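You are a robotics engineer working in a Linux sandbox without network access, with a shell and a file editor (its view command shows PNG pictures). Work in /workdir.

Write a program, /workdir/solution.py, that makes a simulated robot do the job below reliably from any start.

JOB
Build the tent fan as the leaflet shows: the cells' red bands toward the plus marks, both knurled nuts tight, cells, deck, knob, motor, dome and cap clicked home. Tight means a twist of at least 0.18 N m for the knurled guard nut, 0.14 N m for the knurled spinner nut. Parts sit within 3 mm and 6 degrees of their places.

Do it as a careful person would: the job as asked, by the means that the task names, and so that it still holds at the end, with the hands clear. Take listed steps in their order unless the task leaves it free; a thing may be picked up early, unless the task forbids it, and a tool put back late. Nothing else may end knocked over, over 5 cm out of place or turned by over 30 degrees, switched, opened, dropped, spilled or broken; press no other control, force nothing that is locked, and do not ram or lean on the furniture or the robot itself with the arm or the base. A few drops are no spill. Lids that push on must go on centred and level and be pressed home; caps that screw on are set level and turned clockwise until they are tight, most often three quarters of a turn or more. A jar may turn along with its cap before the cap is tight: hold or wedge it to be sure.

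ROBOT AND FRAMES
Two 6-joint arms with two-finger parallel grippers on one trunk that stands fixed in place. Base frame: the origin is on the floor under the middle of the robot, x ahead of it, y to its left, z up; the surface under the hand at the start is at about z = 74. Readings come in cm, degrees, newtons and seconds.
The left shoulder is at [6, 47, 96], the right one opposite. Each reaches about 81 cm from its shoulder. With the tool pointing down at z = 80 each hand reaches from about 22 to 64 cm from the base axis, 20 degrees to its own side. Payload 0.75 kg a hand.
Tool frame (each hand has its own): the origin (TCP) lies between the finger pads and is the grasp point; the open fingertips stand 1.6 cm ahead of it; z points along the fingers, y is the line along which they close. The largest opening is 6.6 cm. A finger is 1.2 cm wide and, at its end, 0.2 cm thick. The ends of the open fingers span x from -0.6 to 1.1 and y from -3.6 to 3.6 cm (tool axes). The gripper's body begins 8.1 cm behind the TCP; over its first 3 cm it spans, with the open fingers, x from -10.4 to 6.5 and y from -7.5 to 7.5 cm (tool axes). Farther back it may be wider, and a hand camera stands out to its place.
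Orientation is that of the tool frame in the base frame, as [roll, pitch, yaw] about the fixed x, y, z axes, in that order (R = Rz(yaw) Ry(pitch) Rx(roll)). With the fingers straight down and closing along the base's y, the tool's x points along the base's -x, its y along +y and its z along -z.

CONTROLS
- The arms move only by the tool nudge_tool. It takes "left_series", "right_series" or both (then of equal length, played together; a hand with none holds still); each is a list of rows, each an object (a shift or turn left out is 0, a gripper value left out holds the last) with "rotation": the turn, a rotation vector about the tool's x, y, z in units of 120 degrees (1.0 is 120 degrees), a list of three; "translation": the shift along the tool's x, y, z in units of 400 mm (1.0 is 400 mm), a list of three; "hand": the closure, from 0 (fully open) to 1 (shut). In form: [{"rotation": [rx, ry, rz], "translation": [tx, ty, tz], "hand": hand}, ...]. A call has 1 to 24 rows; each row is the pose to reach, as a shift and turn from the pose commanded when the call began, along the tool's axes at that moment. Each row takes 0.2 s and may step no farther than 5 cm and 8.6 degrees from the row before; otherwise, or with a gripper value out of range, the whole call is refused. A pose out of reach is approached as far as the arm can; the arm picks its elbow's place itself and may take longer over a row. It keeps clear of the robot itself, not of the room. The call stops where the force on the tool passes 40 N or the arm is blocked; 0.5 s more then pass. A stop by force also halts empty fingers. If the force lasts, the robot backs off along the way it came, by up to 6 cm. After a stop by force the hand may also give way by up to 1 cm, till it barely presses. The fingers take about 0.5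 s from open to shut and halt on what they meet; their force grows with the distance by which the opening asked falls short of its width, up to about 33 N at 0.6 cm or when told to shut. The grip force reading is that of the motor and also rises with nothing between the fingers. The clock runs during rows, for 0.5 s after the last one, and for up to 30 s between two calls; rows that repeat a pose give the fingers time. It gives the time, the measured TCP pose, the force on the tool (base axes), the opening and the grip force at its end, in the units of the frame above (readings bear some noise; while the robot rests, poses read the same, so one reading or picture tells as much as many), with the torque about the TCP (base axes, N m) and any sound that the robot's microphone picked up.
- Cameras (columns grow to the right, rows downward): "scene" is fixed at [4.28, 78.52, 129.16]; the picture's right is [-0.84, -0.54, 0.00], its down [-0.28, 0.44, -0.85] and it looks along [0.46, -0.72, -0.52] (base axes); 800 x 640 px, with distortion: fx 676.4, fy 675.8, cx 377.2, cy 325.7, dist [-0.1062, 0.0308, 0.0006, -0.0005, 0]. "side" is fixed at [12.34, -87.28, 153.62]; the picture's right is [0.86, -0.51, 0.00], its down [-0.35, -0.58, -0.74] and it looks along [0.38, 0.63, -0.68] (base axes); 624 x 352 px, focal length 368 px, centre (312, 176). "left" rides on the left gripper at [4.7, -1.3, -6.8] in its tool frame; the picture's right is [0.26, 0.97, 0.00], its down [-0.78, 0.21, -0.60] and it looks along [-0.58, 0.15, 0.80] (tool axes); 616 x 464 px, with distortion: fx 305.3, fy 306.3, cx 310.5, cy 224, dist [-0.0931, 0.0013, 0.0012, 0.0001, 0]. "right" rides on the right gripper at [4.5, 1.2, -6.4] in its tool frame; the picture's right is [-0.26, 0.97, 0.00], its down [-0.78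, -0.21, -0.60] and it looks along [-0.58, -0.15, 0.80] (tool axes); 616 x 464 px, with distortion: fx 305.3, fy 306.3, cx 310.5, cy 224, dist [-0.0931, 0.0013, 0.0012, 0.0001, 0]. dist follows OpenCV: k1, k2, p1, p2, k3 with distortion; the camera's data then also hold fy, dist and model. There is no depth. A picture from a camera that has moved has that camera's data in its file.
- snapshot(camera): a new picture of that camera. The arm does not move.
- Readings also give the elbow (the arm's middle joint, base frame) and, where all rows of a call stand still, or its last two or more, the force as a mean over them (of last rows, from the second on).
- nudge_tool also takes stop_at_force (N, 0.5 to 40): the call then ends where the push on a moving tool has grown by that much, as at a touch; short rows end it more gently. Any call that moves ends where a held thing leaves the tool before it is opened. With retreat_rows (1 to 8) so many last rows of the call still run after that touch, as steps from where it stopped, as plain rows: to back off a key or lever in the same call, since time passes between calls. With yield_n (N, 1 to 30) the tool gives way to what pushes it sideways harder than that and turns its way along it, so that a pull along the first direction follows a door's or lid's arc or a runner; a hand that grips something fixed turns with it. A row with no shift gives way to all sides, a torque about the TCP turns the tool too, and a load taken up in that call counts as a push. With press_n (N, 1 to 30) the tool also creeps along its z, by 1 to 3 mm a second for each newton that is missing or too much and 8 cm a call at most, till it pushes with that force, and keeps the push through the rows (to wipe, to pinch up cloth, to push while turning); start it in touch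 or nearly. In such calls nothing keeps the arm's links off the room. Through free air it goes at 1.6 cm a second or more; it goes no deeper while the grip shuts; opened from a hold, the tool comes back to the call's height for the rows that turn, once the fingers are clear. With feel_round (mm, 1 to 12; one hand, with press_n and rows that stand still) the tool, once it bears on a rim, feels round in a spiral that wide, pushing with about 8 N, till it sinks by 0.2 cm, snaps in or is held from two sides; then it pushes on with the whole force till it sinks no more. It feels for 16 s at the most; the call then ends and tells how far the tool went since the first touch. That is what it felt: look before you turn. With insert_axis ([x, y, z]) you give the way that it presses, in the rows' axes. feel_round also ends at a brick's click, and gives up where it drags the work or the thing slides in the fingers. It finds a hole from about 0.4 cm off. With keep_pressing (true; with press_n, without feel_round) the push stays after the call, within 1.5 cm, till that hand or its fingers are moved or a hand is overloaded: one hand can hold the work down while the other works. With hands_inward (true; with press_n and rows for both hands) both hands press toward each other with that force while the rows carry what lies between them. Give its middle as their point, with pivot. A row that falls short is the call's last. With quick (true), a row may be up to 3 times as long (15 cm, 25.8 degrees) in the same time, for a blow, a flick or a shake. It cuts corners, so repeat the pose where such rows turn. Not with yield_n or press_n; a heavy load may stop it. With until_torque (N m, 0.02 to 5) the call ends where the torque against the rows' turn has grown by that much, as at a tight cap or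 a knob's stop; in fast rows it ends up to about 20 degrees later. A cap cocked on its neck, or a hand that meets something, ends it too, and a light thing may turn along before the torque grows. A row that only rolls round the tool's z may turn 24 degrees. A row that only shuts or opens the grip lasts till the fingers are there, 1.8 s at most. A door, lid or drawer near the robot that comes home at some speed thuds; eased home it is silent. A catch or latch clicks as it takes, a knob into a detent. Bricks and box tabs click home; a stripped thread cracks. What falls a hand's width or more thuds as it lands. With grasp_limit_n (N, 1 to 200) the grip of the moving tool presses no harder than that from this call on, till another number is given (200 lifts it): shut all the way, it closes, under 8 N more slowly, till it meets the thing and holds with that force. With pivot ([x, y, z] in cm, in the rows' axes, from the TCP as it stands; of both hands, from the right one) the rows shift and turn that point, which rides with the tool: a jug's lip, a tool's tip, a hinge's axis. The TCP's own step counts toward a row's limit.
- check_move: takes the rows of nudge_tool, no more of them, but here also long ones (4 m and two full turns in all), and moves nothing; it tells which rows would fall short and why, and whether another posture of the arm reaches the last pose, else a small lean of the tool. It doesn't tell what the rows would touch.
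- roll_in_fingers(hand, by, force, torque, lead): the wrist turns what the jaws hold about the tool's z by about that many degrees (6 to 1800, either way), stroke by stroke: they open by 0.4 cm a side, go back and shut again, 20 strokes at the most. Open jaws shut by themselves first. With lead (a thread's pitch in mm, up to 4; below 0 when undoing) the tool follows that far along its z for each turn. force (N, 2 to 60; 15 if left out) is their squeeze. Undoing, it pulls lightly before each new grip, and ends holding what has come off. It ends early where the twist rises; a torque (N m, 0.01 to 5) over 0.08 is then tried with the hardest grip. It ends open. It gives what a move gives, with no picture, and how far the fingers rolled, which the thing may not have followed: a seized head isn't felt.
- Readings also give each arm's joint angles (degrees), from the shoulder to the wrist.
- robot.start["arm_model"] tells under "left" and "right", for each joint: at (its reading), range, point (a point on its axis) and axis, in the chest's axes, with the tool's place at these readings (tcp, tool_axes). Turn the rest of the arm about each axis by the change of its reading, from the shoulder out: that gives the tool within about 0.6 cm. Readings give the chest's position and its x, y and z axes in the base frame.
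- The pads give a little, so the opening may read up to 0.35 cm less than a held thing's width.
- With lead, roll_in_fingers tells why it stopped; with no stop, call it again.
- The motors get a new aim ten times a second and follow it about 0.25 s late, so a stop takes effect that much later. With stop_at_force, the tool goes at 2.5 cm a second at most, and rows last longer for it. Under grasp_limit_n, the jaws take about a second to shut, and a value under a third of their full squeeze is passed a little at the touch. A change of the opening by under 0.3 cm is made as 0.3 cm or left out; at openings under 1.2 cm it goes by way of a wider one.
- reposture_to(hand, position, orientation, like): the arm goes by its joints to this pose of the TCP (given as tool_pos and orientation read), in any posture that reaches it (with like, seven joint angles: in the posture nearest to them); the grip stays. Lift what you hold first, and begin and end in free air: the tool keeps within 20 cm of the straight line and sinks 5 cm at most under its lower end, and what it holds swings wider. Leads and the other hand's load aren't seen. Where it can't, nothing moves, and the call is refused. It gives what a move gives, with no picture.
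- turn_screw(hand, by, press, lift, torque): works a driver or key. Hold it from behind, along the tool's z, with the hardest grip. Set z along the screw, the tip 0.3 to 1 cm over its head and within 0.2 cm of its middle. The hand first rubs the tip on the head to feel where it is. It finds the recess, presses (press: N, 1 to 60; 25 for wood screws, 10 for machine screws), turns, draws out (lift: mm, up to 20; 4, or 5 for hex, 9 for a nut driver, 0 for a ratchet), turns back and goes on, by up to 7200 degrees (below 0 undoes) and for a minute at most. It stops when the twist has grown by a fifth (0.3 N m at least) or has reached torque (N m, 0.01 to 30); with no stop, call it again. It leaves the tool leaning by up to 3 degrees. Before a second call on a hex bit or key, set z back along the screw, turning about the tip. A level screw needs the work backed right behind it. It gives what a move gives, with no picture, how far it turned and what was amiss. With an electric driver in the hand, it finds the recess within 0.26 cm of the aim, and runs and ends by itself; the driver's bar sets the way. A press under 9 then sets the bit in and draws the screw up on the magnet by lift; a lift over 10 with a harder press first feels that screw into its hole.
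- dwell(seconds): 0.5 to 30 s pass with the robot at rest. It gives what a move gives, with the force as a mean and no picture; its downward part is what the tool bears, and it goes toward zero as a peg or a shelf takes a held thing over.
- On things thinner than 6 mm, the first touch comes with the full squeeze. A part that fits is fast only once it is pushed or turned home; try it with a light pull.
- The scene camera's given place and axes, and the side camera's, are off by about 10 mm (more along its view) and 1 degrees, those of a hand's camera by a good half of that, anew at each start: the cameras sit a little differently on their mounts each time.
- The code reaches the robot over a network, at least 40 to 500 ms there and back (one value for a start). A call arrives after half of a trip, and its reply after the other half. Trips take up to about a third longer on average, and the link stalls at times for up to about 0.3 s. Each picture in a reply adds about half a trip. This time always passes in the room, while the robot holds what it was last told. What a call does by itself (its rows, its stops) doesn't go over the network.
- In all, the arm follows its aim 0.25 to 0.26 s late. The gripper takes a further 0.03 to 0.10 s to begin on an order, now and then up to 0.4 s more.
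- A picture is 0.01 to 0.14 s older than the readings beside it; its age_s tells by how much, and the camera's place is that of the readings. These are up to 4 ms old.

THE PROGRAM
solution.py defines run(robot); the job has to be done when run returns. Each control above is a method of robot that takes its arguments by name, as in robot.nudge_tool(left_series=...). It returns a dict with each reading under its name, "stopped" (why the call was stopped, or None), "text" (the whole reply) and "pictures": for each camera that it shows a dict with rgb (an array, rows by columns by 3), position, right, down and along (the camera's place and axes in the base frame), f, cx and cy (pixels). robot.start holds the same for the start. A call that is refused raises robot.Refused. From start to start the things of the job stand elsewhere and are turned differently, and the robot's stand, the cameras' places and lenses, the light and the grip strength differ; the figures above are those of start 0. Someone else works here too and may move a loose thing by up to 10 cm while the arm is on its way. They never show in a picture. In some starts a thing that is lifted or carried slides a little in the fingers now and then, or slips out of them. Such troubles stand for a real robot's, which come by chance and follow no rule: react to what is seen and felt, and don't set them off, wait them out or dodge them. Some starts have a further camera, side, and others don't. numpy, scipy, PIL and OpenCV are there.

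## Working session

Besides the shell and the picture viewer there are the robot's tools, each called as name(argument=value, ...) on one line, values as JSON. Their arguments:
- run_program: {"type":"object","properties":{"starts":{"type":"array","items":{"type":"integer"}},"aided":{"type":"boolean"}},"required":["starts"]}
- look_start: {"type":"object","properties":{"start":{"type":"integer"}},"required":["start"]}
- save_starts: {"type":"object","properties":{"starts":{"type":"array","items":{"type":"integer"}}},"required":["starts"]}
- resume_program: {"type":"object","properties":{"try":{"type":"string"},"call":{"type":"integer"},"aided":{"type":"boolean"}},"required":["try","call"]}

Start 0 reads:
t: 0.0
left_tool_pos: [33.31, 11.54, 104.16]
left_orientation: [179.2, -0.7, 179.8]
left_ft_force: [-1.1, 0.3, 0.1]
left_ft_torque: [0.0, -0.02, 0.0]
left_gripper_width: 6.59
left_grasp_force: 0.2
left_joint angles: [52.4, 18.6, 0.0, 68.4, 0.1, 94.1, 52.1]
left_elbow: [15.29, 35.01, 122.5]
right_tool_pos: [30.51, -17.75, 107.88]
right_orientation: [-179.2, -0.6, -179.7]
right_ft_force: [0.2, 0.3, -0.5]
right_ft_torque: [-0.05, 0.0, 0.0]
right_gripper_width: 6.59
right_grasp_force: 0.1
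right_joint angles: [50.1, 5.1, 0.0, 80.1, 0.0, 95.7, 49.8]
right_elbow: [11.51, -40.41, 125.39]
chest position: [-0.0, -0.01, 96.0]
chest axes: [[1.0, 0.0004, 0.0], [-0.0004, 1.0, 0.0], [0.0, 0.0, 1.0]]
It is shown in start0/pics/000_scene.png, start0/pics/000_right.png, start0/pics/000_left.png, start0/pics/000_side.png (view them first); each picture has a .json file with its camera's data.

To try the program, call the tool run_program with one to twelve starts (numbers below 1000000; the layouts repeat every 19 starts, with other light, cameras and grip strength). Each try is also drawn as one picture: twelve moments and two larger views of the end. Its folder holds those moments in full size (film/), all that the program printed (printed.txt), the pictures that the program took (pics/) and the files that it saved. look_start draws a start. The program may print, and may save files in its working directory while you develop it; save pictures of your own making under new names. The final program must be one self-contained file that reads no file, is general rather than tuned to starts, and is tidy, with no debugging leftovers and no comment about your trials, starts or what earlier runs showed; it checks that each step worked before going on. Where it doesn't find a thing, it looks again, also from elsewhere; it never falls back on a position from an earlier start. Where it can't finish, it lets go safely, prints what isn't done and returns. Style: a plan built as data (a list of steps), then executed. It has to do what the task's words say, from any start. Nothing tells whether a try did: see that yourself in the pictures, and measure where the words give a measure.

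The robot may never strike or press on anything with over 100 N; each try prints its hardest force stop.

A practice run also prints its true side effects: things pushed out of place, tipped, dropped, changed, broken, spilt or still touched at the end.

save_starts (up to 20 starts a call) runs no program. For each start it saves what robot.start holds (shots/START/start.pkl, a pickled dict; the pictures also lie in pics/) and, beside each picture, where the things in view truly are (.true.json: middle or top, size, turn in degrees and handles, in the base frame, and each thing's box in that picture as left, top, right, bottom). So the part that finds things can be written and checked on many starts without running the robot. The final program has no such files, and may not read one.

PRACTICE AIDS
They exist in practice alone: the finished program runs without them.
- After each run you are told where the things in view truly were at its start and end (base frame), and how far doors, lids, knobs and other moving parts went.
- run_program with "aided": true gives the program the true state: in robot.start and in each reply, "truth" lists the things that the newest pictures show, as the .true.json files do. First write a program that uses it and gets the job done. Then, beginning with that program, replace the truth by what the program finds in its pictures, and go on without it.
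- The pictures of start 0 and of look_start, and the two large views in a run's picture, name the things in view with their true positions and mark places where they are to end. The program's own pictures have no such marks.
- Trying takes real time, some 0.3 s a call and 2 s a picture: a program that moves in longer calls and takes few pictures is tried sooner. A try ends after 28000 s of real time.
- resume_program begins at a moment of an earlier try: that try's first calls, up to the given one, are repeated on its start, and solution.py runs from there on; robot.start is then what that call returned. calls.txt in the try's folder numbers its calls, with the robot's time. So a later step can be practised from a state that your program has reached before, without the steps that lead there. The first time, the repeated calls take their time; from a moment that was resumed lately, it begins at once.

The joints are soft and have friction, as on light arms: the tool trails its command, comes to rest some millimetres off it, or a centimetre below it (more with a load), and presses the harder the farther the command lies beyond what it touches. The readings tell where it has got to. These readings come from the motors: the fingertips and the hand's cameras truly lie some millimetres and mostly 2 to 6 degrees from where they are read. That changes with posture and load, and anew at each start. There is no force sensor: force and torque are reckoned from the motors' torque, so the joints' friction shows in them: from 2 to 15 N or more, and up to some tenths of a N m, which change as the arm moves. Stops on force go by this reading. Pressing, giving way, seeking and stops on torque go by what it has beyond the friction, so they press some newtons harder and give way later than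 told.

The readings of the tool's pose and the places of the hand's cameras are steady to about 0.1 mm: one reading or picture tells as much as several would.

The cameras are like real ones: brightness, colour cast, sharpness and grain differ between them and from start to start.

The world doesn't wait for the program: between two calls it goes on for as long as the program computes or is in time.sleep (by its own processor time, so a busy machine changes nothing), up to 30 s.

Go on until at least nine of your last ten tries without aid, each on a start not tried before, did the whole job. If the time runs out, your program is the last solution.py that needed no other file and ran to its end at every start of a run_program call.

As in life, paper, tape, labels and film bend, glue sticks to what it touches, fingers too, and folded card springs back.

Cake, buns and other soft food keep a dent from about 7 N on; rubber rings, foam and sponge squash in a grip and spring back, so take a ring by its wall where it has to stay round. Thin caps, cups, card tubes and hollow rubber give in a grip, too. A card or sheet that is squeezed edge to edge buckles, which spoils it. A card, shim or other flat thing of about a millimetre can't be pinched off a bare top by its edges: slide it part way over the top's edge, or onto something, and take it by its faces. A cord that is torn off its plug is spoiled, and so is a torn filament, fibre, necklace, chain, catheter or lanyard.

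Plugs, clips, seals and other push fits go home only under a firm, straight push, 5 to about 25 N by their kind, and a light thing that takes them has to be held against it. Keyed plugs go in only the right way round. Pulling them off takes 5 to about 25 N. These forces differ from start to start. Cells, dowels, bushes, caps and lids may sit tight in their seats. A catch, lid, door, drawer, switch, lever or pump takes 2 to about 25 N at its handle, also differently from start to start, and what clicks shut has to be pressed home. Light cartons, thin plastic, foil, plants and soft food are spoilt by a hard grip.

```bash
cd /workdir; ls -laR . | head -60; nproc; free -g; python3 -V
```

```text
.:
total 16
drwxr-xr-x  4 agent agent 4096 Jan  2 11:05 .
drwxr-xr-x 22 root  root  4096 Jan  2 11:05 ..
drwxr-xr-x  2 agent agent 4096 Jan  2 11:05 pics
drwxr-xr-x  3 agent agent 4096 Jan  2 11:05 start0

./pics:
total 8
drwxr-xr-x 2 agent agent 4096 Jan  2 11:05 .
drwxr-xr-x 4 agent agent 4096 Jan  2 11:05 ..

./start0:
total 12
drwxr-xr-x 3 agent agent 4096 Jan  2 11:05 .
drwxr-xr-x 4 agent agent 4096 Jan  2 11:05 ..
drwxr-xr-x 2 agent agent 4096 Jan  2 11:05 pics

./start0/pics:
total 1776
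drwxr-xr-x 2 agent agent   4096 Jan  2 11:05 .
drwxr-xr-x 3 agent agent   4096 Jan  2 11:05 ..
-rw-r--r-- 1 agent agent    274 Jan  1  1970 000_left.json
-rw-r--r-- 1 agent agent 411266 Jan  1  1970 000_left.png
-rw-r--r-- 1 agent agent    277 Jan  1  1970 000_right.json
-rw-r--r-- 1 agent agent 350495 Jan  1  1970 000_right.png
-rw-r--r-- 1 agent agent    275 Jan  1  1970 000_scene.json
-rw-r--r-- 1 agent agent 676975 Jan  1  1970 000_scene.png
-rw-r--r-- 1 agent agent    197 Jan  1  1970 000_side.json
-rw-r--r-- 1 agent agent 347565 Jan  1  1970 000_side.png
2
               total        used        free      shared  buff/cache   available
Mem:               3           0           3           0           0           3
Swap:              0           0           0
Python 3.13.15
```

View /workdir/start0/pics/000_scene.png

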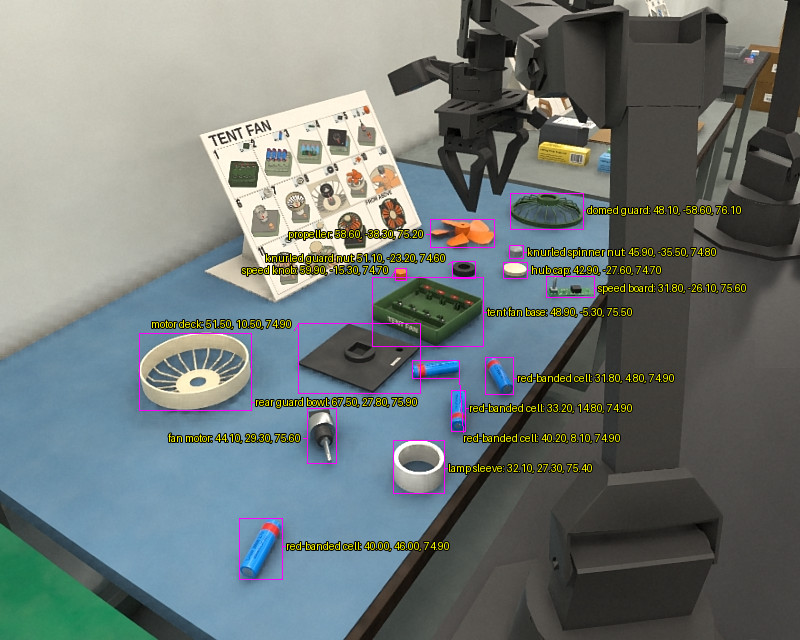

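View /workdir/start0/pics/000_right.png

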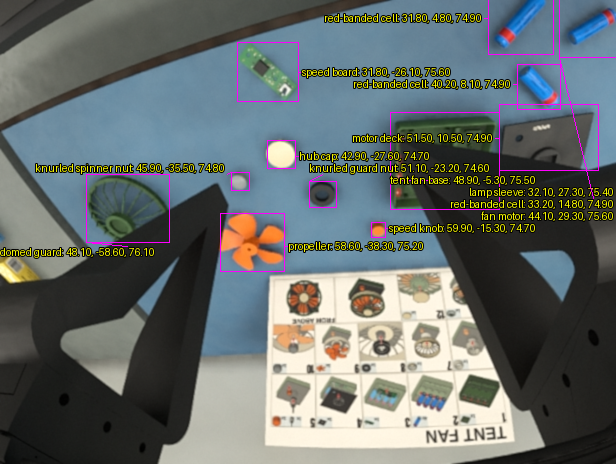

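View /workdir/start0/pics/000_left.png

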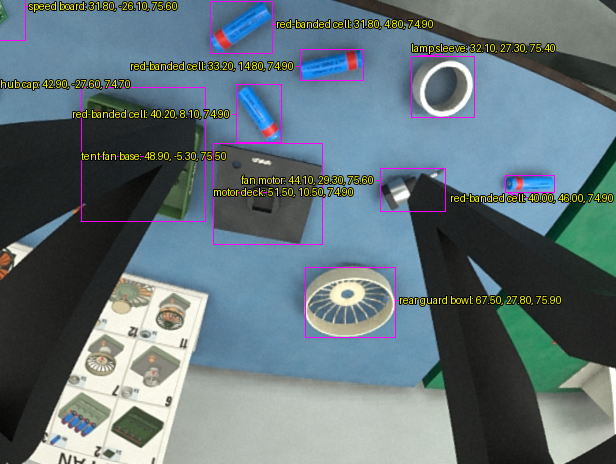

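View /workdir/start0/pics/000_side.png

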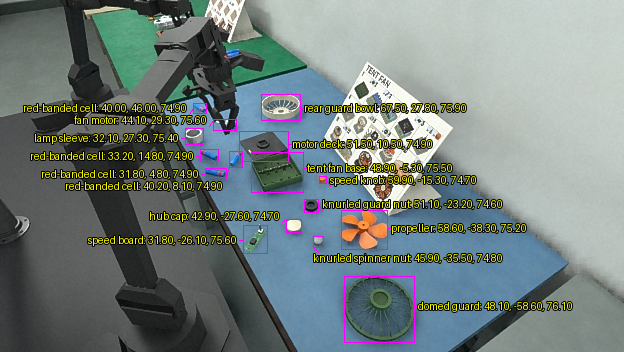

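save_starts(starts=[0,1,2,3,4,5,6,7,8,9,10,11,12,13,14,15,16,17,18])

```text
shots/0: start.pkl, pics/000_scene.true.json, pics/000_right.true.json, pics/000_left.true.json, pics/000_side.true.json
shots/1: start.pkl, pics/000_scene.true.json, pics/000_right.true.json, pics/000_left.true.json, pics/000_side.true.json
shots/2: start.pkl, pics/000_scene.true.json, pics/000_right.true.json, pics/000_left.true.json, pics/000_side.true.json
shots/3: start.pkl, pics/000_scene.true.json, pics/000_right.true.json, pics/000_left.true.json, pics/000_side.true.json
shots/4: start.pkl, pics/000_scene.true.json, pics/000_right.true.json, pics/000_left.true.json, pics/000_side.true.json
shots/5: start.pkl, pics/000_scene.true.json, pics/000_right.true.json, pics/000_left.true.json, pics/000_side.true.json
shots/6: start.pkl, pics/000_scene.true.json, pics/000_right.true.json, pics/000_left.true.json, pics/000_side.true.json
shots/7: start.pkl, pics/000_scene.true.json, pics/000_right.true.json, pics/000_left.true.json, pics/000_side.true.json
shots/8: start.pkl, pics/000_scene.true.json, pics/000_right.true.json, pics/000_left.true.json, pics/000_side.true.json
shots/9: start.pkl, pics/000_scene.true.json, pics/000_right.true.json, pics/000_left.true.json, pics/000_side.true.json
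shots/10: start.pkl, pics/000_scene.true.json, pics/000_right.true.json, pics/000_left.true.json, pics/000_side.true.json
shots/11: start.pkl, pics/000_scene.true.json, pics/000_right.true.json, pics/000_left.true.json, pics/000_side.true.json
shots/12: start.pkl, pics/000_scene.true.json, pics/000_right.true.json, pics/000_left.true.json, pics/000_side.true.json
shots/13: start.pkl, pics/000_scene.true.json, pics/000_right.true.json, pics/000_left.true.json, pics/000_side.true.json
shots/14: start.pkl, pics/000_scene.true.json, pics/000_right.true.json, pics/000_left.true.json, pics/000_side.true.json
shots/15: start.pkl, pics/000_scene.true.json, pics/000_right.true.json, pics/000_left.true.json, pics/000_side.true.json
shots/16: start.pkl, pics/000_scene.true.json, pics/000_right.true.json, pics/000_left.true.json, pics/000_side.true.json
shots/17: start.pkl, pics/000_scene.true.json, pics/000_right.true.json, pics/000_left.true.json, pics/000_side.true.json
shots/18: start.pkl, pics/000_scene.true.json, pics/000_right.true.json, pics/000_left.true.json, pics/000_side.true.json
```

```bash
cd /workdir; cat start0/pics/*.json; pip list 2>/dev/null; which gcc g++ cc clang; df -h /workdir /tmp
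```

```text
{"position": [28.65, 10.25, 110.84], "right": [-0.2537, 0.9672, 0.0163], "down": [0.7839, 0.1957, 0.5892], "along": [0.5667, 0.1623, -0.8078], "f": 305.3, "cx": 310.5, "cy": 224.0, "fy": 306.3, "dist": [-0.0931, 0.0013, 0.0012, 0.0001, 0], "model": "radial", "age_s": 0.026}{"position": [26.11, -16.49, 114.34], "right": [0.2509, 0.9679, -0.0156], "down": [0.7826, -0.1933, 0.5917], "along": [0.5697, -0.1607, -0.8061], "f": 305.3, "cx": 310.5, "cy": 224.0, "fy": 306.3, "dist": [-0.0931, 0.0013, 0.0012, 0.0001, 0], "model": "radial", "age_s": 0.024}{"position": [4.28, 78.52, 129.16], "right": [-0.8447, -0.5353, 0.0], "down": [-0.2781, 0.4388, -0.8545], "along": [0.4574, -0.7217, -0.5195], "f": 676.4, "cx": 377.2, "cy": 325.7, "fy": 675.8, "dist": [-0.1062, 0.0308, 0.0006, -0.0005, 0], "model": "radial", "age_s": 0.032}{"position": [12.34, -87.28, 153.62], "right": [0.8573, -0.5148, 0.0], "down": [-0.3478, -0.5792, -0.7373], "along": [0.3795, 0.6321, -0.6756], "f": 368.1, "cx": 312.0, "cy": 176.0, "age_s": 0.047}Filesystem      Size  Used Avail Use% Mounted on
/dev/vda        252G  1.5G   80G   2% /
/dev/vda        252G  1.5G   80G   2% /which: no gcc in (/usr/local/sbin:/usr/local/bin:/usr/sbin:/usr/bin:/sbin:/bin)
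which: no g++ in (/usr/local/sbin:/usr/local/bin:/usr/sbin:/usr/bin:/sbin:/bin)
which: no cc in (/usr/local/sbin:/usr/local/bin:/usr/sbin:/usr/bin:/sbin:/bin)
which: no clang in (/usr/local/sbin:/usr/local/bin:/usr/sbin:/usr/bin:/sbin:/bin)
```

```bash
cd /workdir; python3 -c "
import numpy, scipy, cv2, PIL
print(numpy.__version__, scipy.__version__, cv2.__version__, PIL.__version__)
import pickle
s=pickle.load(open('shots/0/start.pkl','rb'))
for k,v in s.items():
    if k=='pictures':
        for c,p in v.items(): print(c,{a:(b if a!='rgb' else b.shape) for a,b in p.items()})
    else: print(k,':',v)
"; cat shots/0/pics/000_scene.true.json; python3 -c "
import importlib
for m in ['matplotlib','torch','sklearn','numba','skimage']:
    try: importlib.import_module(m); print(m,'ok')
    except Exception as e: print(m,'no')
"; lscpu | head -20
```

```text
2.3.5 1.16.1 4.12.0 12.3.0
stopped : None
text : t: 0.0
left_tool_pos: [33.31, 11.54, 104.16]
left_orientation: [179.2, -0.7, 179.8]
left_ft_force: [-1.1, 0.3, 0.1]
left_ft_torque: [0.0, -0.02, 0.0]
left_gripper_width: 6.59
left_grasp_force: 0.2
left_joint angles: [52.4, 18.6, 0.0, 68.4, 0.1, 94.1, 52.1]
left_elbow: [15.29, 35.01, 122.5]
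right_tool_pos: [30.51, -17.75, 107.88]
right_orientation: [-179.2, -0.6, -179.7]
right_ft_force: [0.2, 0.3, -0.5]
right_ft_torque: [-0.05, 0.0, 0.0]
right_gripper_width: 6.59
right_grasp_force: 0.1
right_joint angles: [50.1, 5.1, 0.0, 80.1, 0.0, 95.7, 49.8]
right_elbow: [11.51, -40.41, 125.39]
chest position: [-0.0, -0.01, 96.0]
chest axes: [[1.0, 0.0004, 0.0], [-0.0004, 1.0, 0.0], [0.0, 0.0, 1.0]]
t : 0.0
left_tool_pos : [33.31, 11.54, 104.16]
left_orientation : [179.2, -0.7, 179.8]
left_ft_force : [-1.1, 0.3, 0.1]
left_ft_torque : [0.0, -0.02, 0.0]
left_gripper_width : 6.59
left_grasp_force : 0.2
left_joint angles : [52.4, 18.6, 0.0, 68.4, 0.1, 94.1, 52.1]
left_elbow : [15.29, 35.01, 122.5]
right_tool_pos : [30.51, -17.75, 107.88]
right_orientation : [-179.2, -0.6, -179.7]
right_ft_force : [0.2, 0.3, -0.5]
right_ft_torque : [-0.05, 0.0, 0.0]
right_gripper_width : 6.59
right_grasp_force : 0.1
right_joint angles : [50.1, 5.1, 0.0, 80.1, 0.0, 95.7, 49.8]
right_elbow : [11.51, -40.41, 125.39]
chest position : [-0.0, -0.01, 96.0]
chest axes : [[1.0, 0.0004, 0.0], [-0.0004, 1.0, 0.0], [0.0, 0.0, 1.0]]
scene {'position': array([  4.28,  78.52, 129.16]), 'right': array([-0.8447, -0.5353,  0.    ]), 'down': array([-0.2781,  0.4388, -0.8545]), 'along': array([ 0.4574, -0.7217, -0.5195]), 'f': 676.4, 'cx': 377.2, 'cy': 325.7, 'fy': 675.8, 'dist': array([-0.1062,  0.0308,  0.0006, -0.0005,  0.    ]), 'model': 'radial', 'age_s': 0.032, 'rgb': (640, 800, 3)}
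right {'position': array([ 26.11, -16.49, 114.34]), 'right': array([ 0.2509,  0.9679, -0.0156]), 'down': array([ 0.7826, -0.1933,  0.5917]), 'along': array([ 0.5697, -0.1607, -0.8061]), 'f': 305.3, 'cx': 310.5, 'cy': 224.0, 'fy': 306.3, 'dist': array([-0.0931,  0.0013,  0.0012,  0.0001,  0.    ]), 'model': 'radial', 'age_s': 0.024, 'rgb': (464, 616, 3)}
left {'position': array([ 28.65,  10.25, 110.84]), 'right': array([-0.2537,  0.9672,  0.0163]), 'down': array([0.7839, 0.1957, 0.5892]), 'along': array([ 0.5667,  0.1623, -0.8078]), 'f': 305.3, 'cx': 310.5, 'cy': 224.0, 'fy': 306.3, 'dist': array([-0.0931,  0.0013,  0.0012,  0.0001,  0.    ]), 'model': 'radial', 'age_s': 0.026, 'rgb': (464, 616, 3)}
side {'position': array([ 12.34, -87.28, 153.62]), 'right': array([ 0.8573, -0.5148,  0.    ]), 'down': array([-0.3478, -0.5792, -0.7373]), 'along': array([ 0.3795,  0.6321, -0.6756]), 'f': 368.1, 'cx': 312.0, 'cy': 176.0, 'age_s': 0.047, 'rgb': (352, 624, 3)}
arm_model : {'left': {'at': [52.36, 18.56, 0.0, 68.42, 0.13, 94.12, 52.14], 'range': [[-175.0, 175.0], [-104.0, 70.0], [0.0, 0.0], [2.0, 178.0], [-175.0, 175.0], [-105.0, 126.0], [-175.0, 175.0]], 'point': [[6.0, 47.0, -4.8], [6.0, 47.0, 0.0], [6.0, 47.0, 0.0], [15.28, 34.97, 26.54], [27.48, 19.16, 27.6], [33.58, 11.25, 28.12], [33.43, 11.39, 17.65]], 'axis': [[0.0, 0.0, -1.0], [0.7918, 0.6107, 0.0], [0.0, 0.0, 0.0], [0.7918, 0.6107, 0.0], [-0.6099, 0.7907, -0.0526], [0.7919, 0.6106, -0.0023], [0.0135, -0.0138, 0.9998]], 'slides': [False, False, False, False, False, False, False], 'tcp': [33.31, 11.52, 8.15], 'tool_axes': [[-0.9999, 0.003, 0.0128], [0.0032, 0.9999, 0.0137], [-0.0127, 0.0138, -0.9998]]}, 'right': {'at': [50.06, 5.08, 0.0, 80.14, -0.04, 95.75, 49.78], 'range': [[-175.0, 175.0], [-104.0, 70.0], [0.0, 0.0],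 [2.0, 178.0], [-175.0, 175.0], [-105.0, 126.0], [-175.0, 175.0]], 'point': [[6.0, -47.0, -4.81], [6.0, -47.0, 0.0], [6.0, -47.0, 0.0], [11.51, -40.41, 29.35], [24.31, -25.13, 31.02], [30.71, -17.49, 31.85], [30.6, -17.63, 21.38]], 'axis': [[0.0, 0.0, 1.0], [-0.7668, 0.6419, 0.0], [0.0, 0.0, 0.0], [-0.7668, 0.6419, 0.0], [0.6397, 0.7641, 0.0832], [-0.7667, 0.642, -0.0007], [-0.0104, -0.0135, -0.9999]], 'slides': [False, False, False, False, False, False, False], 'tcp': [30.51, -17.76, 11.88], 'tool_axes': [[-0.9999, -0.004, 0.0096], [-0.0042, 0.9999, -0.0134], [-0.0096, -0.0135, -0.9999]]}}
{"time_s": 0.0, "things": [{"name": "tent fan base", "centre": [48.9, -5.3, 75.5], "size": [13.0, 13.0, 3.0], "yaw": 173.0, "tilt": 0, "foot_top_z": [74.0, 77.0], "box": [372, 277, 483, 346]}, {"name": "speed board", "centre": [31.8, -26.1, 75.6], "size": [8.0, 2.6, 3.2], "yaw": 35.0, "tilt": 0, "foot_top_z": [74.0, 77.2], "box": [546, 276, 594, 297]}, {"name": "lamp sleeve", "centre": [32.1, 27.3, 75.4], "size": [5.8, 5.7, 2.9], "yaw": -17.0, "tilt": 0, "foot_top_z": [74.0, 76.9], "box": [393, 440, 444, 493]}, {"name": "rear guard bowl", "centre": [67.5, 27.8, 75.9], "size": [15.1, 15.1, 3.8], "yaw": -94.0, "tilt": 0, "foot_top_z": [74.0, 77.8], "box": [139, 333, 251, 410]}, {"name": "propeller", "centre": [58.6, -38.3, 75.2], "size": [13.1, 12.8, 2.4], "yaw": 93.0, "tilt": 0, "foot_top_z": [74.0, 76.4], "box": [430, 219, 494, 247]}, {"name": "red-banded cell", "centre": [40.0, 46.0, 74.9], "size": [1.8, 6.5, 1.8], "yaw": -164.0, "tilt": 0, "foot_top_z": [74.0, 75.8], "box": [239, 518, 282, 579]}, {"name": "red-banded cell", "centre": [33.2, 14.8, 74.9], "size": [1.8, 6.5, 1.8], "yaw": 26.0, "tilt": 0, "foot_top_z": [74.0, 75.8], "box": [451, 390, 465, 431]}, {"name": "red-banded cell",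 "centre": [40.2, 8.1, 74.9], "size": [1.8, 6.5, 1.8], "yaw": -46.0, "tilt": 0, "foot_top_z": [74.0, 75.8], "box": [412, 360, 459, 378]}, {"name": "red-banded cell", "centre": [31.8, 4.8, 74.9], "size": [1.8, 6.5, 1.8], "yaw": -137.0, "tilt": 0, "foot_top_z": [74.0, 75.8], "box": [485, 357, 513, 394]}, {"name": "motor deck", "centre": [51.5, 10.5, 74.9], "size": [13.0, 13.0, 1.8], "yaw": -90.0, "tilt": 0, "foot_top_z": [74.0, 75.8], "box": [298, 323, 420, 393]}, {"name": "speed knob", "centre": [59.9, -15.3, 74.7], "size": [2.2, 2.2, 1.4], "yaw": -37.0, "tilt": 0, "foot_top_z": [74.0, 75.4], "box": [395, 268, 406, 280]}, {"name": "fan motor", "centre": [44.1, 29.3, 75.6], "size": [3.3, 3.3, 8.3], "yaw": 135.0, "tilt": 90, "foot_top_z": [74.0, 77.3], "box": [307, 408, 336, 463]}, {"name": "knurled guard nut", "centre": [51.1, -23.2, 74.6], "size": [4.2, 4.2, 1.2], "yaw": 59.0, "tilt": 0, "foot_top_z": [74.0, 75.2], "box": [452, 261, 475, 278]}, {"name": "knurled spinner nut", "centre": [45.9, -35.5, 74.8], "size": [2.6, 2.5, 1.6], "yaw": 30.0, "tilt": 0, "foot_top_z": [74.0, 75.6], "box": [509, 245, 523, 258]}, {"name": "domed guard", "centre": [48.1, -58.6, 76.1], "size": [15.8, 15.8, 4.2], "yaw": 72.0, "tilt": 0, "foot_top_z": [74.0, 78.2], "box": [510, 193, 583, 229]}, {"name": "hub cap", "centre": [42.9, -27.6, 74.7], "size": [4.2, 4.2, 1.4], "yaw": 50.0, "tilt": 0, "foot_top_z": [74.0, 75.4], "box": [503, 262, 527, 278]}]}matplotlib no
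torch no
sklearn no
numba no
skimage nobash: lscpu: command not found
```

```bash
cd /workdir; mkdir -p tmp; cat > mont.py <<'E'
import sys,cv2,numpy as np
def mont(files,cols,w,out):
    ims=[]
    for f in files:
        im=cv2.imread(f) if isinstance(f,str) else f
        s=w/im.shape[1]
        im=cv2.resize(im,None,fx=s,fy=s,interpolation=cv2.INTER_AREA if s<1 else cv2.INTER_CUBIC)
        if isinstance(f,str): cv2.putText(im,f[-32:],(4,14),0,0.45,(0,255,255),1)
        ims.append(im)
    h=max(i.shape[0] for i in ims)
    rows=(len(ims)+cols-1)//cols
    o=np.zeros((rows*h,cols*w,3),np.uint8)
    for k,im in enumerate(ims):
        r,c=divmod(k,cols); o[r*h:r*h+im.shape[0],c*w:c*w+min(w,im.shape[1])]=im[:,:w]
    cv2.imwrite(out,o)
if __name__=='__main__':
    mont(sys.argv[4:],int(sys.argv[2]),int(sys.argv[3]),sys.argv[1])
E
python3 mont.py tmp/m1.png 3 660 shots/{1,2,3,4,5,6,7,8,9}/pics/000_scene.png
python3 mont.py tmp/m2.png 3 660 shots/{10,11,12,13,14,15,16,17,18}/pics/000_scene.png
ls shots/*/pics/*side.png | wc -l
python3 - <<'E'
import json,glob
for s in range(19):
    th={}
    for f in glob.glob(f'shots/{s}/pics/*.true.json'):
        for t in json.load(open(f))['things']:
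            th[(t['name'],tuple(t['centre']))]=t
    print(s,len(th),' | '.join(f"{t['name'].split()[-2][:3] if len(t['name'].split())>1 else ''}{t['name'].split()[-1][:4]} {t['centre'][0]:.0f},{t['centre'][1]:.0f},{t['yaw']:.0f}"+(f" T{t['tilt']}" if t['tilt'] else '') for k,t in sorted(th.items())), [t['foot_top_z'] for t in th.values() if 'base' in t['name']])
E
```

```text
19
0 16 domguar 48,-59,72 | fanmoto 44,29,135 T90 | hubcap 43,-28,50 | guanut 51,-23,59 | spinut 46,-36,30 | lamslee 32,27,-17 | motdeck 52,10,-90 | prop 59,-38,93 | guabowl 68,28,-94 | redcell 32,5,-137 | redcell 33,15,26 | redcell 40,46,-164 | redcell 40,8,-46 | speboar 32,-26,35 | speknob 60,-15,-37 | fanbase 49,-5,173 [[74.0, 77.0]]
1 16 domguar 60,-57,-56 | fanmoto 36,7,6 T90 | hubcap 32,-49,170 | guanut 31,-39,-141 | spinut 36,-56,-81 | lamslee 42,16,112 | motdeck 51,0,-177 | prop 55,-33,-173 | guabowl 64,33,29 | redcell 34,20,-21 | redcell 38,-23,139 | redcell 55,15,175 | redcell 64,-4,26 | speboar 40,-9,90 | speknob 42,-42,145 | fanbase 53,-16,84 [[74.0, 77.0]]
2 16 domguar 61,-51,-10 | fanmoto 34,2,-82 T90 | hubcap 39,-54,31 | guanut 34,-7,171 | spinut 46,-25,89 | lamslee 43,-9,-3 | motdeck 52,10,-90 | prop 56,-27,175 | guabowl 51,32,-175 | redcell 33,32,80 | redcell 40,11,-168 | redcell 44,-17,-91 | redcell 66,14,-125 | speboar 42,-42,-38 | speknob 32,14,-84 | fanbase 60,-9,153 [[74.0, 77.0]]
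3 16 domguar 53,-42,-127 | fanmoto 39,56,-135 T90 | hubcap 36,-34,-9 | guanut 37,-10,103 | spinut 39,-43,155 | lamslee 43,40,-114 | motdeck 52,22,-107 | prop 52,-16,-1 | guabowl 57,44,93 | redcell 31,34,163 | redcell 32,45,-30 | redcell 37,25,36 | redcell 39,0,-92 | speboar 37,15,115 | speknob 29,-23,96 | fanbase 54,3,50 [[74.0, 77.0]]
4 16 domguar 71,-36,-90 | fanmoto 39,44,-11 T90 | hubcap 47,-14,18 | guanut 38,-17,-50 | spinut 46,-44,120 | lamslee 38,34,-104 | motdeck 62,21,-102 | prop 61,-18,178 | guabowl 59,42,-15 | redcell 36,18,166 | redcell 42,50,64 | redcell 42,25,161 | redcell 45,14,59 | speboar 38,8,111 | speknob 42,-29,48 | fanbase 58,1,111 [[74.0, 77.0]]
5 16 domguar 59,-54,-138 | fanmoto 34,26,-97 T90 | hubcap 33,-33,27 | guanut 42,-49,-55 | spinut 45,-26,4 | lamslee 33,38,33 | motdeck 48,11,-100 | prop 55,-29,-83 | guabowl 60,35,168 | redcell 35,6,-87 | redcell 39,-23,-12 | redcell 42,29,56 | redcell 60,10,158 | speboar 40,-11,-84 | speknob 34,-24,-172 | fanbase 56,-11,-120 [[74.0, 77.0]]
6 16 domguar 61,-49,50 | fanmoto 37,25,142 T90 | hubcap 37,-45,107 | guanut 27,-45,-90 | spinut 49,-30,-158 | lamslee 35,48,108 | motdeck 52,17,150 | prop 50,-20,179 | guabowl 56,40,-147 | redcell 35,12,-153 | redcell 37,35,-18 | redcell 39,-4,-30 | redcell 40,5,176 | speboar 35,-20,-80 | speknob 37,-36,-23 | fanbase 51,-4,-176 [[74.0, 77.0]]
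7 16 domguar 63,-58,-118 | fanmoto 43,36,157 T90 | hubcap 34,-52,-35 | guanut 62,-16,178 | spinut 43,-28,-28 | lamslee 44,20,103 | motdeck 51,4,-88 | prop 57,-35,67 | guabowl 60,38,154 | redcell 34,34,44 | redcell 34,24,34 | redcell 35,4,-59 | redcell 36,12,-87 | speboar 33,-21,151 | speknob 64,-10,-47 | fanbase 48,-15,165 [[74.0, 77.0]]
8 16 domguar 61,-38,156 | fanmoto 36,21,-1 T90 | hubcap 46,-29,127 | guanut 35,-18,-50 | spinut 61,-12,124 | lamslee 34,35,64 | motdeck 60,20,157 | prop 48,-17,-177 | guabowl 53,45,-96 | redcell 29,25,-3 | redcell 35,-7,-31 | redcell 41,13,43 | redcell 47,27,11 | speboar 32,3,114 | speknob 31,12,41 | fanbase 48,0,-174 [[74.0, 77.0]]
9 16 domguar 59,-49,122 | fanmoto 68,14,28 T90 | hubcap 43,-49,-4 | guanut 39,-26,50 | spinut 53,-32,-74 | lamslee 32,41,-96 | motdeck 53,17,-93 | prop 55,-18,97 | guabowl 52,40,-162 | redcell 32,-5,159 | redcell 36,6,78 | redcell 38,14,-87 | redcell 40,-15,6 | speboar 37,31,124 | speknob 32,-31,-155 | fanbase 54,-0,-167 [[74.0, 77.0]]
10 16 domguar 45,-58,109 | fanmoto 34,43,-120 T90 | hubcap 33,-42,17 | guanut 46,-16,-14 | spinut 62,-47,-34 | lamslee 36,18,-100 | motdeck 41,4,27 | prop 47,-35,-73 | guabowl 69,33,87 | redcell 35,-13,-116 | redcell 40,36,95 | redcell 57,15,-15 | redcell 64,10,6 | speboar 63,-23,77 | speknob 36,-23,-10 | fanbase 61,-8,-159 [[74.0, 77.0]]
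11 16 domguar 56,-35,-86 | fanmoto 59,34,92 T90 | hubcap 27,-33,19 | guanut 27,-2,7 | spinut 39,-33,22 | lamslee 30,33,61 | motdeck 47,21,-89 | prop 41,-13,-4 | guabowl 45,44,-5 | redcell 31,47,-168 | redcell 32,12,100 | redcell 34,19,-97 | redcell 38,-24,-67 | speboar 38,4,-25 | speknob 28,-11,107 | fanbase 52,4,2 [[74.0, 77.0]]
12 16 domguar 46,-47,147 | fanmoto 54,27,-31 T90 | hubcap 60,-19,-172 | guanut 56,-6,51 | spinut 32,-28,-92 | lamslee 32,45,-116 | motdeck 56,14,1 | prop 45,-26,155 | guabowl 63,44,95 | redcell 28,32,-159 | redcell 31,9,-69 | redcell 39,10,61 | redcell 41,25,-31 | speboar 28,19,25 | speknob 52,2,171 | fanbase 42,-2,-8 [[74.0, 77.0]]
13 16 domguar 64,-51,-46 | fanmoto 33,40,95 T90 | hubcap 48,-47,-27 | guanut 33,-26,81 | spinut 41,-45,80 | lamslee 47,31,134 | motdeck 47,11,-88 | prop 54,-30,159 | guabowl 63,29,-70 | redcell 33,30,3 | redcell 35,19,-6 | redcell 42,-15,141 | redcell 59,10,30 | speboar 37,-6,114 | speknob 40,-23,17 | fanbase 54,-6,177 [[74.0, 77.0]]
14 16 domguar 46,-39,-107 | fanmoto 40,50,-101 T90 | hubcap 32,-27,80 | guanut 30,8,-32 | spinut 27,-12,-43 | lamslee 42,38,11 | motdeck 48,25,-7 | prop 49,-12,-9 | guabowl 61,47,102 | redcell 29,16,153 | redcell 30,-5,-175 | redcell 31,45,-20 | redcell 34,34,-177 | speboar 36,-16,-141 | speknob 36,-6,42 | fanbase 48,6,-62 [[74.0, 77.0]]
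15 16 domguar 56,-41,-96 | fanmoto 38,47,143 T90 | hubcap 28,-42,-119 | guanut 28,-23,172 | spinut 36,-49,-78 | lamslee 41,36,-152 | motdeck 52,17,-169 | prop 48,-21,-14 | guabowl 58,40,-73 | redcell 29,31,117 | redcell 40,21,-73 | redcell 46,6,-71 | redcell 56,2,-140 | speboar 29,-13,-25 | speknob 31,-30,70 | fanbase 42,-5,-92 [[74.0, 77.0]]
16 16 domguar 63,-34,46 | fanmoto 35,60,-38 T90 | hubcap 32,-9,40 | guanut 40,-18,135 | spinut 62,-10,117 | lamslee 34,34,-2 | motdeck 57,25,-81 | prop 52,-12,-88 | guabowl 55,48,-34 | redcell 30,51,-179 | redcell 34,24,-49 | redcell 40,-6,147 | redcell 44,32,-115 | speboar 32,6,118 | speknob 42,-26,-74 | fanbase 51,4,-179 [[74.0, 77.0]]
17 16 domguar 64,-60,-118 | fanmoto 50,40,-36 T90 | hubcap 48,-51,105 | guanut 38,-35,93 | spinut 28,-38,4 | lamslee 39,4,102 | motdeck 53,3,115 | prop 52,-38,-157 | guabowl 58,21,-175 | redcell 29,8,-18 | redcell 31,-6,70 | redcell 32,34,85 | redcell 34,16,124 | speboar 30,-21,-173 | speknob 38,-6,175 | fanbase 46,-16,-94 [[74.0, 77.0]]
18 16 domguar 68,-55,148 | fanmoto 34,44,-131 T90 | hubcap 45,-50,-108 | guanut 32,-43,-128 | spinut 41,-38,15 | lamslee 37,8,-5 | motdeck 58,8,-103 | prop 56,-26,162 | guabowl 54,37,-128 | redcell 33,-22,-15 | redcell 40,22,-179 | redcell 48,21,-91 | redcell 66,21,137 | speboar 37,-11,-56 | speknob 62,-13,-71 | fanbase 50,-9,-90 [[74.0, 77.0]]
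```

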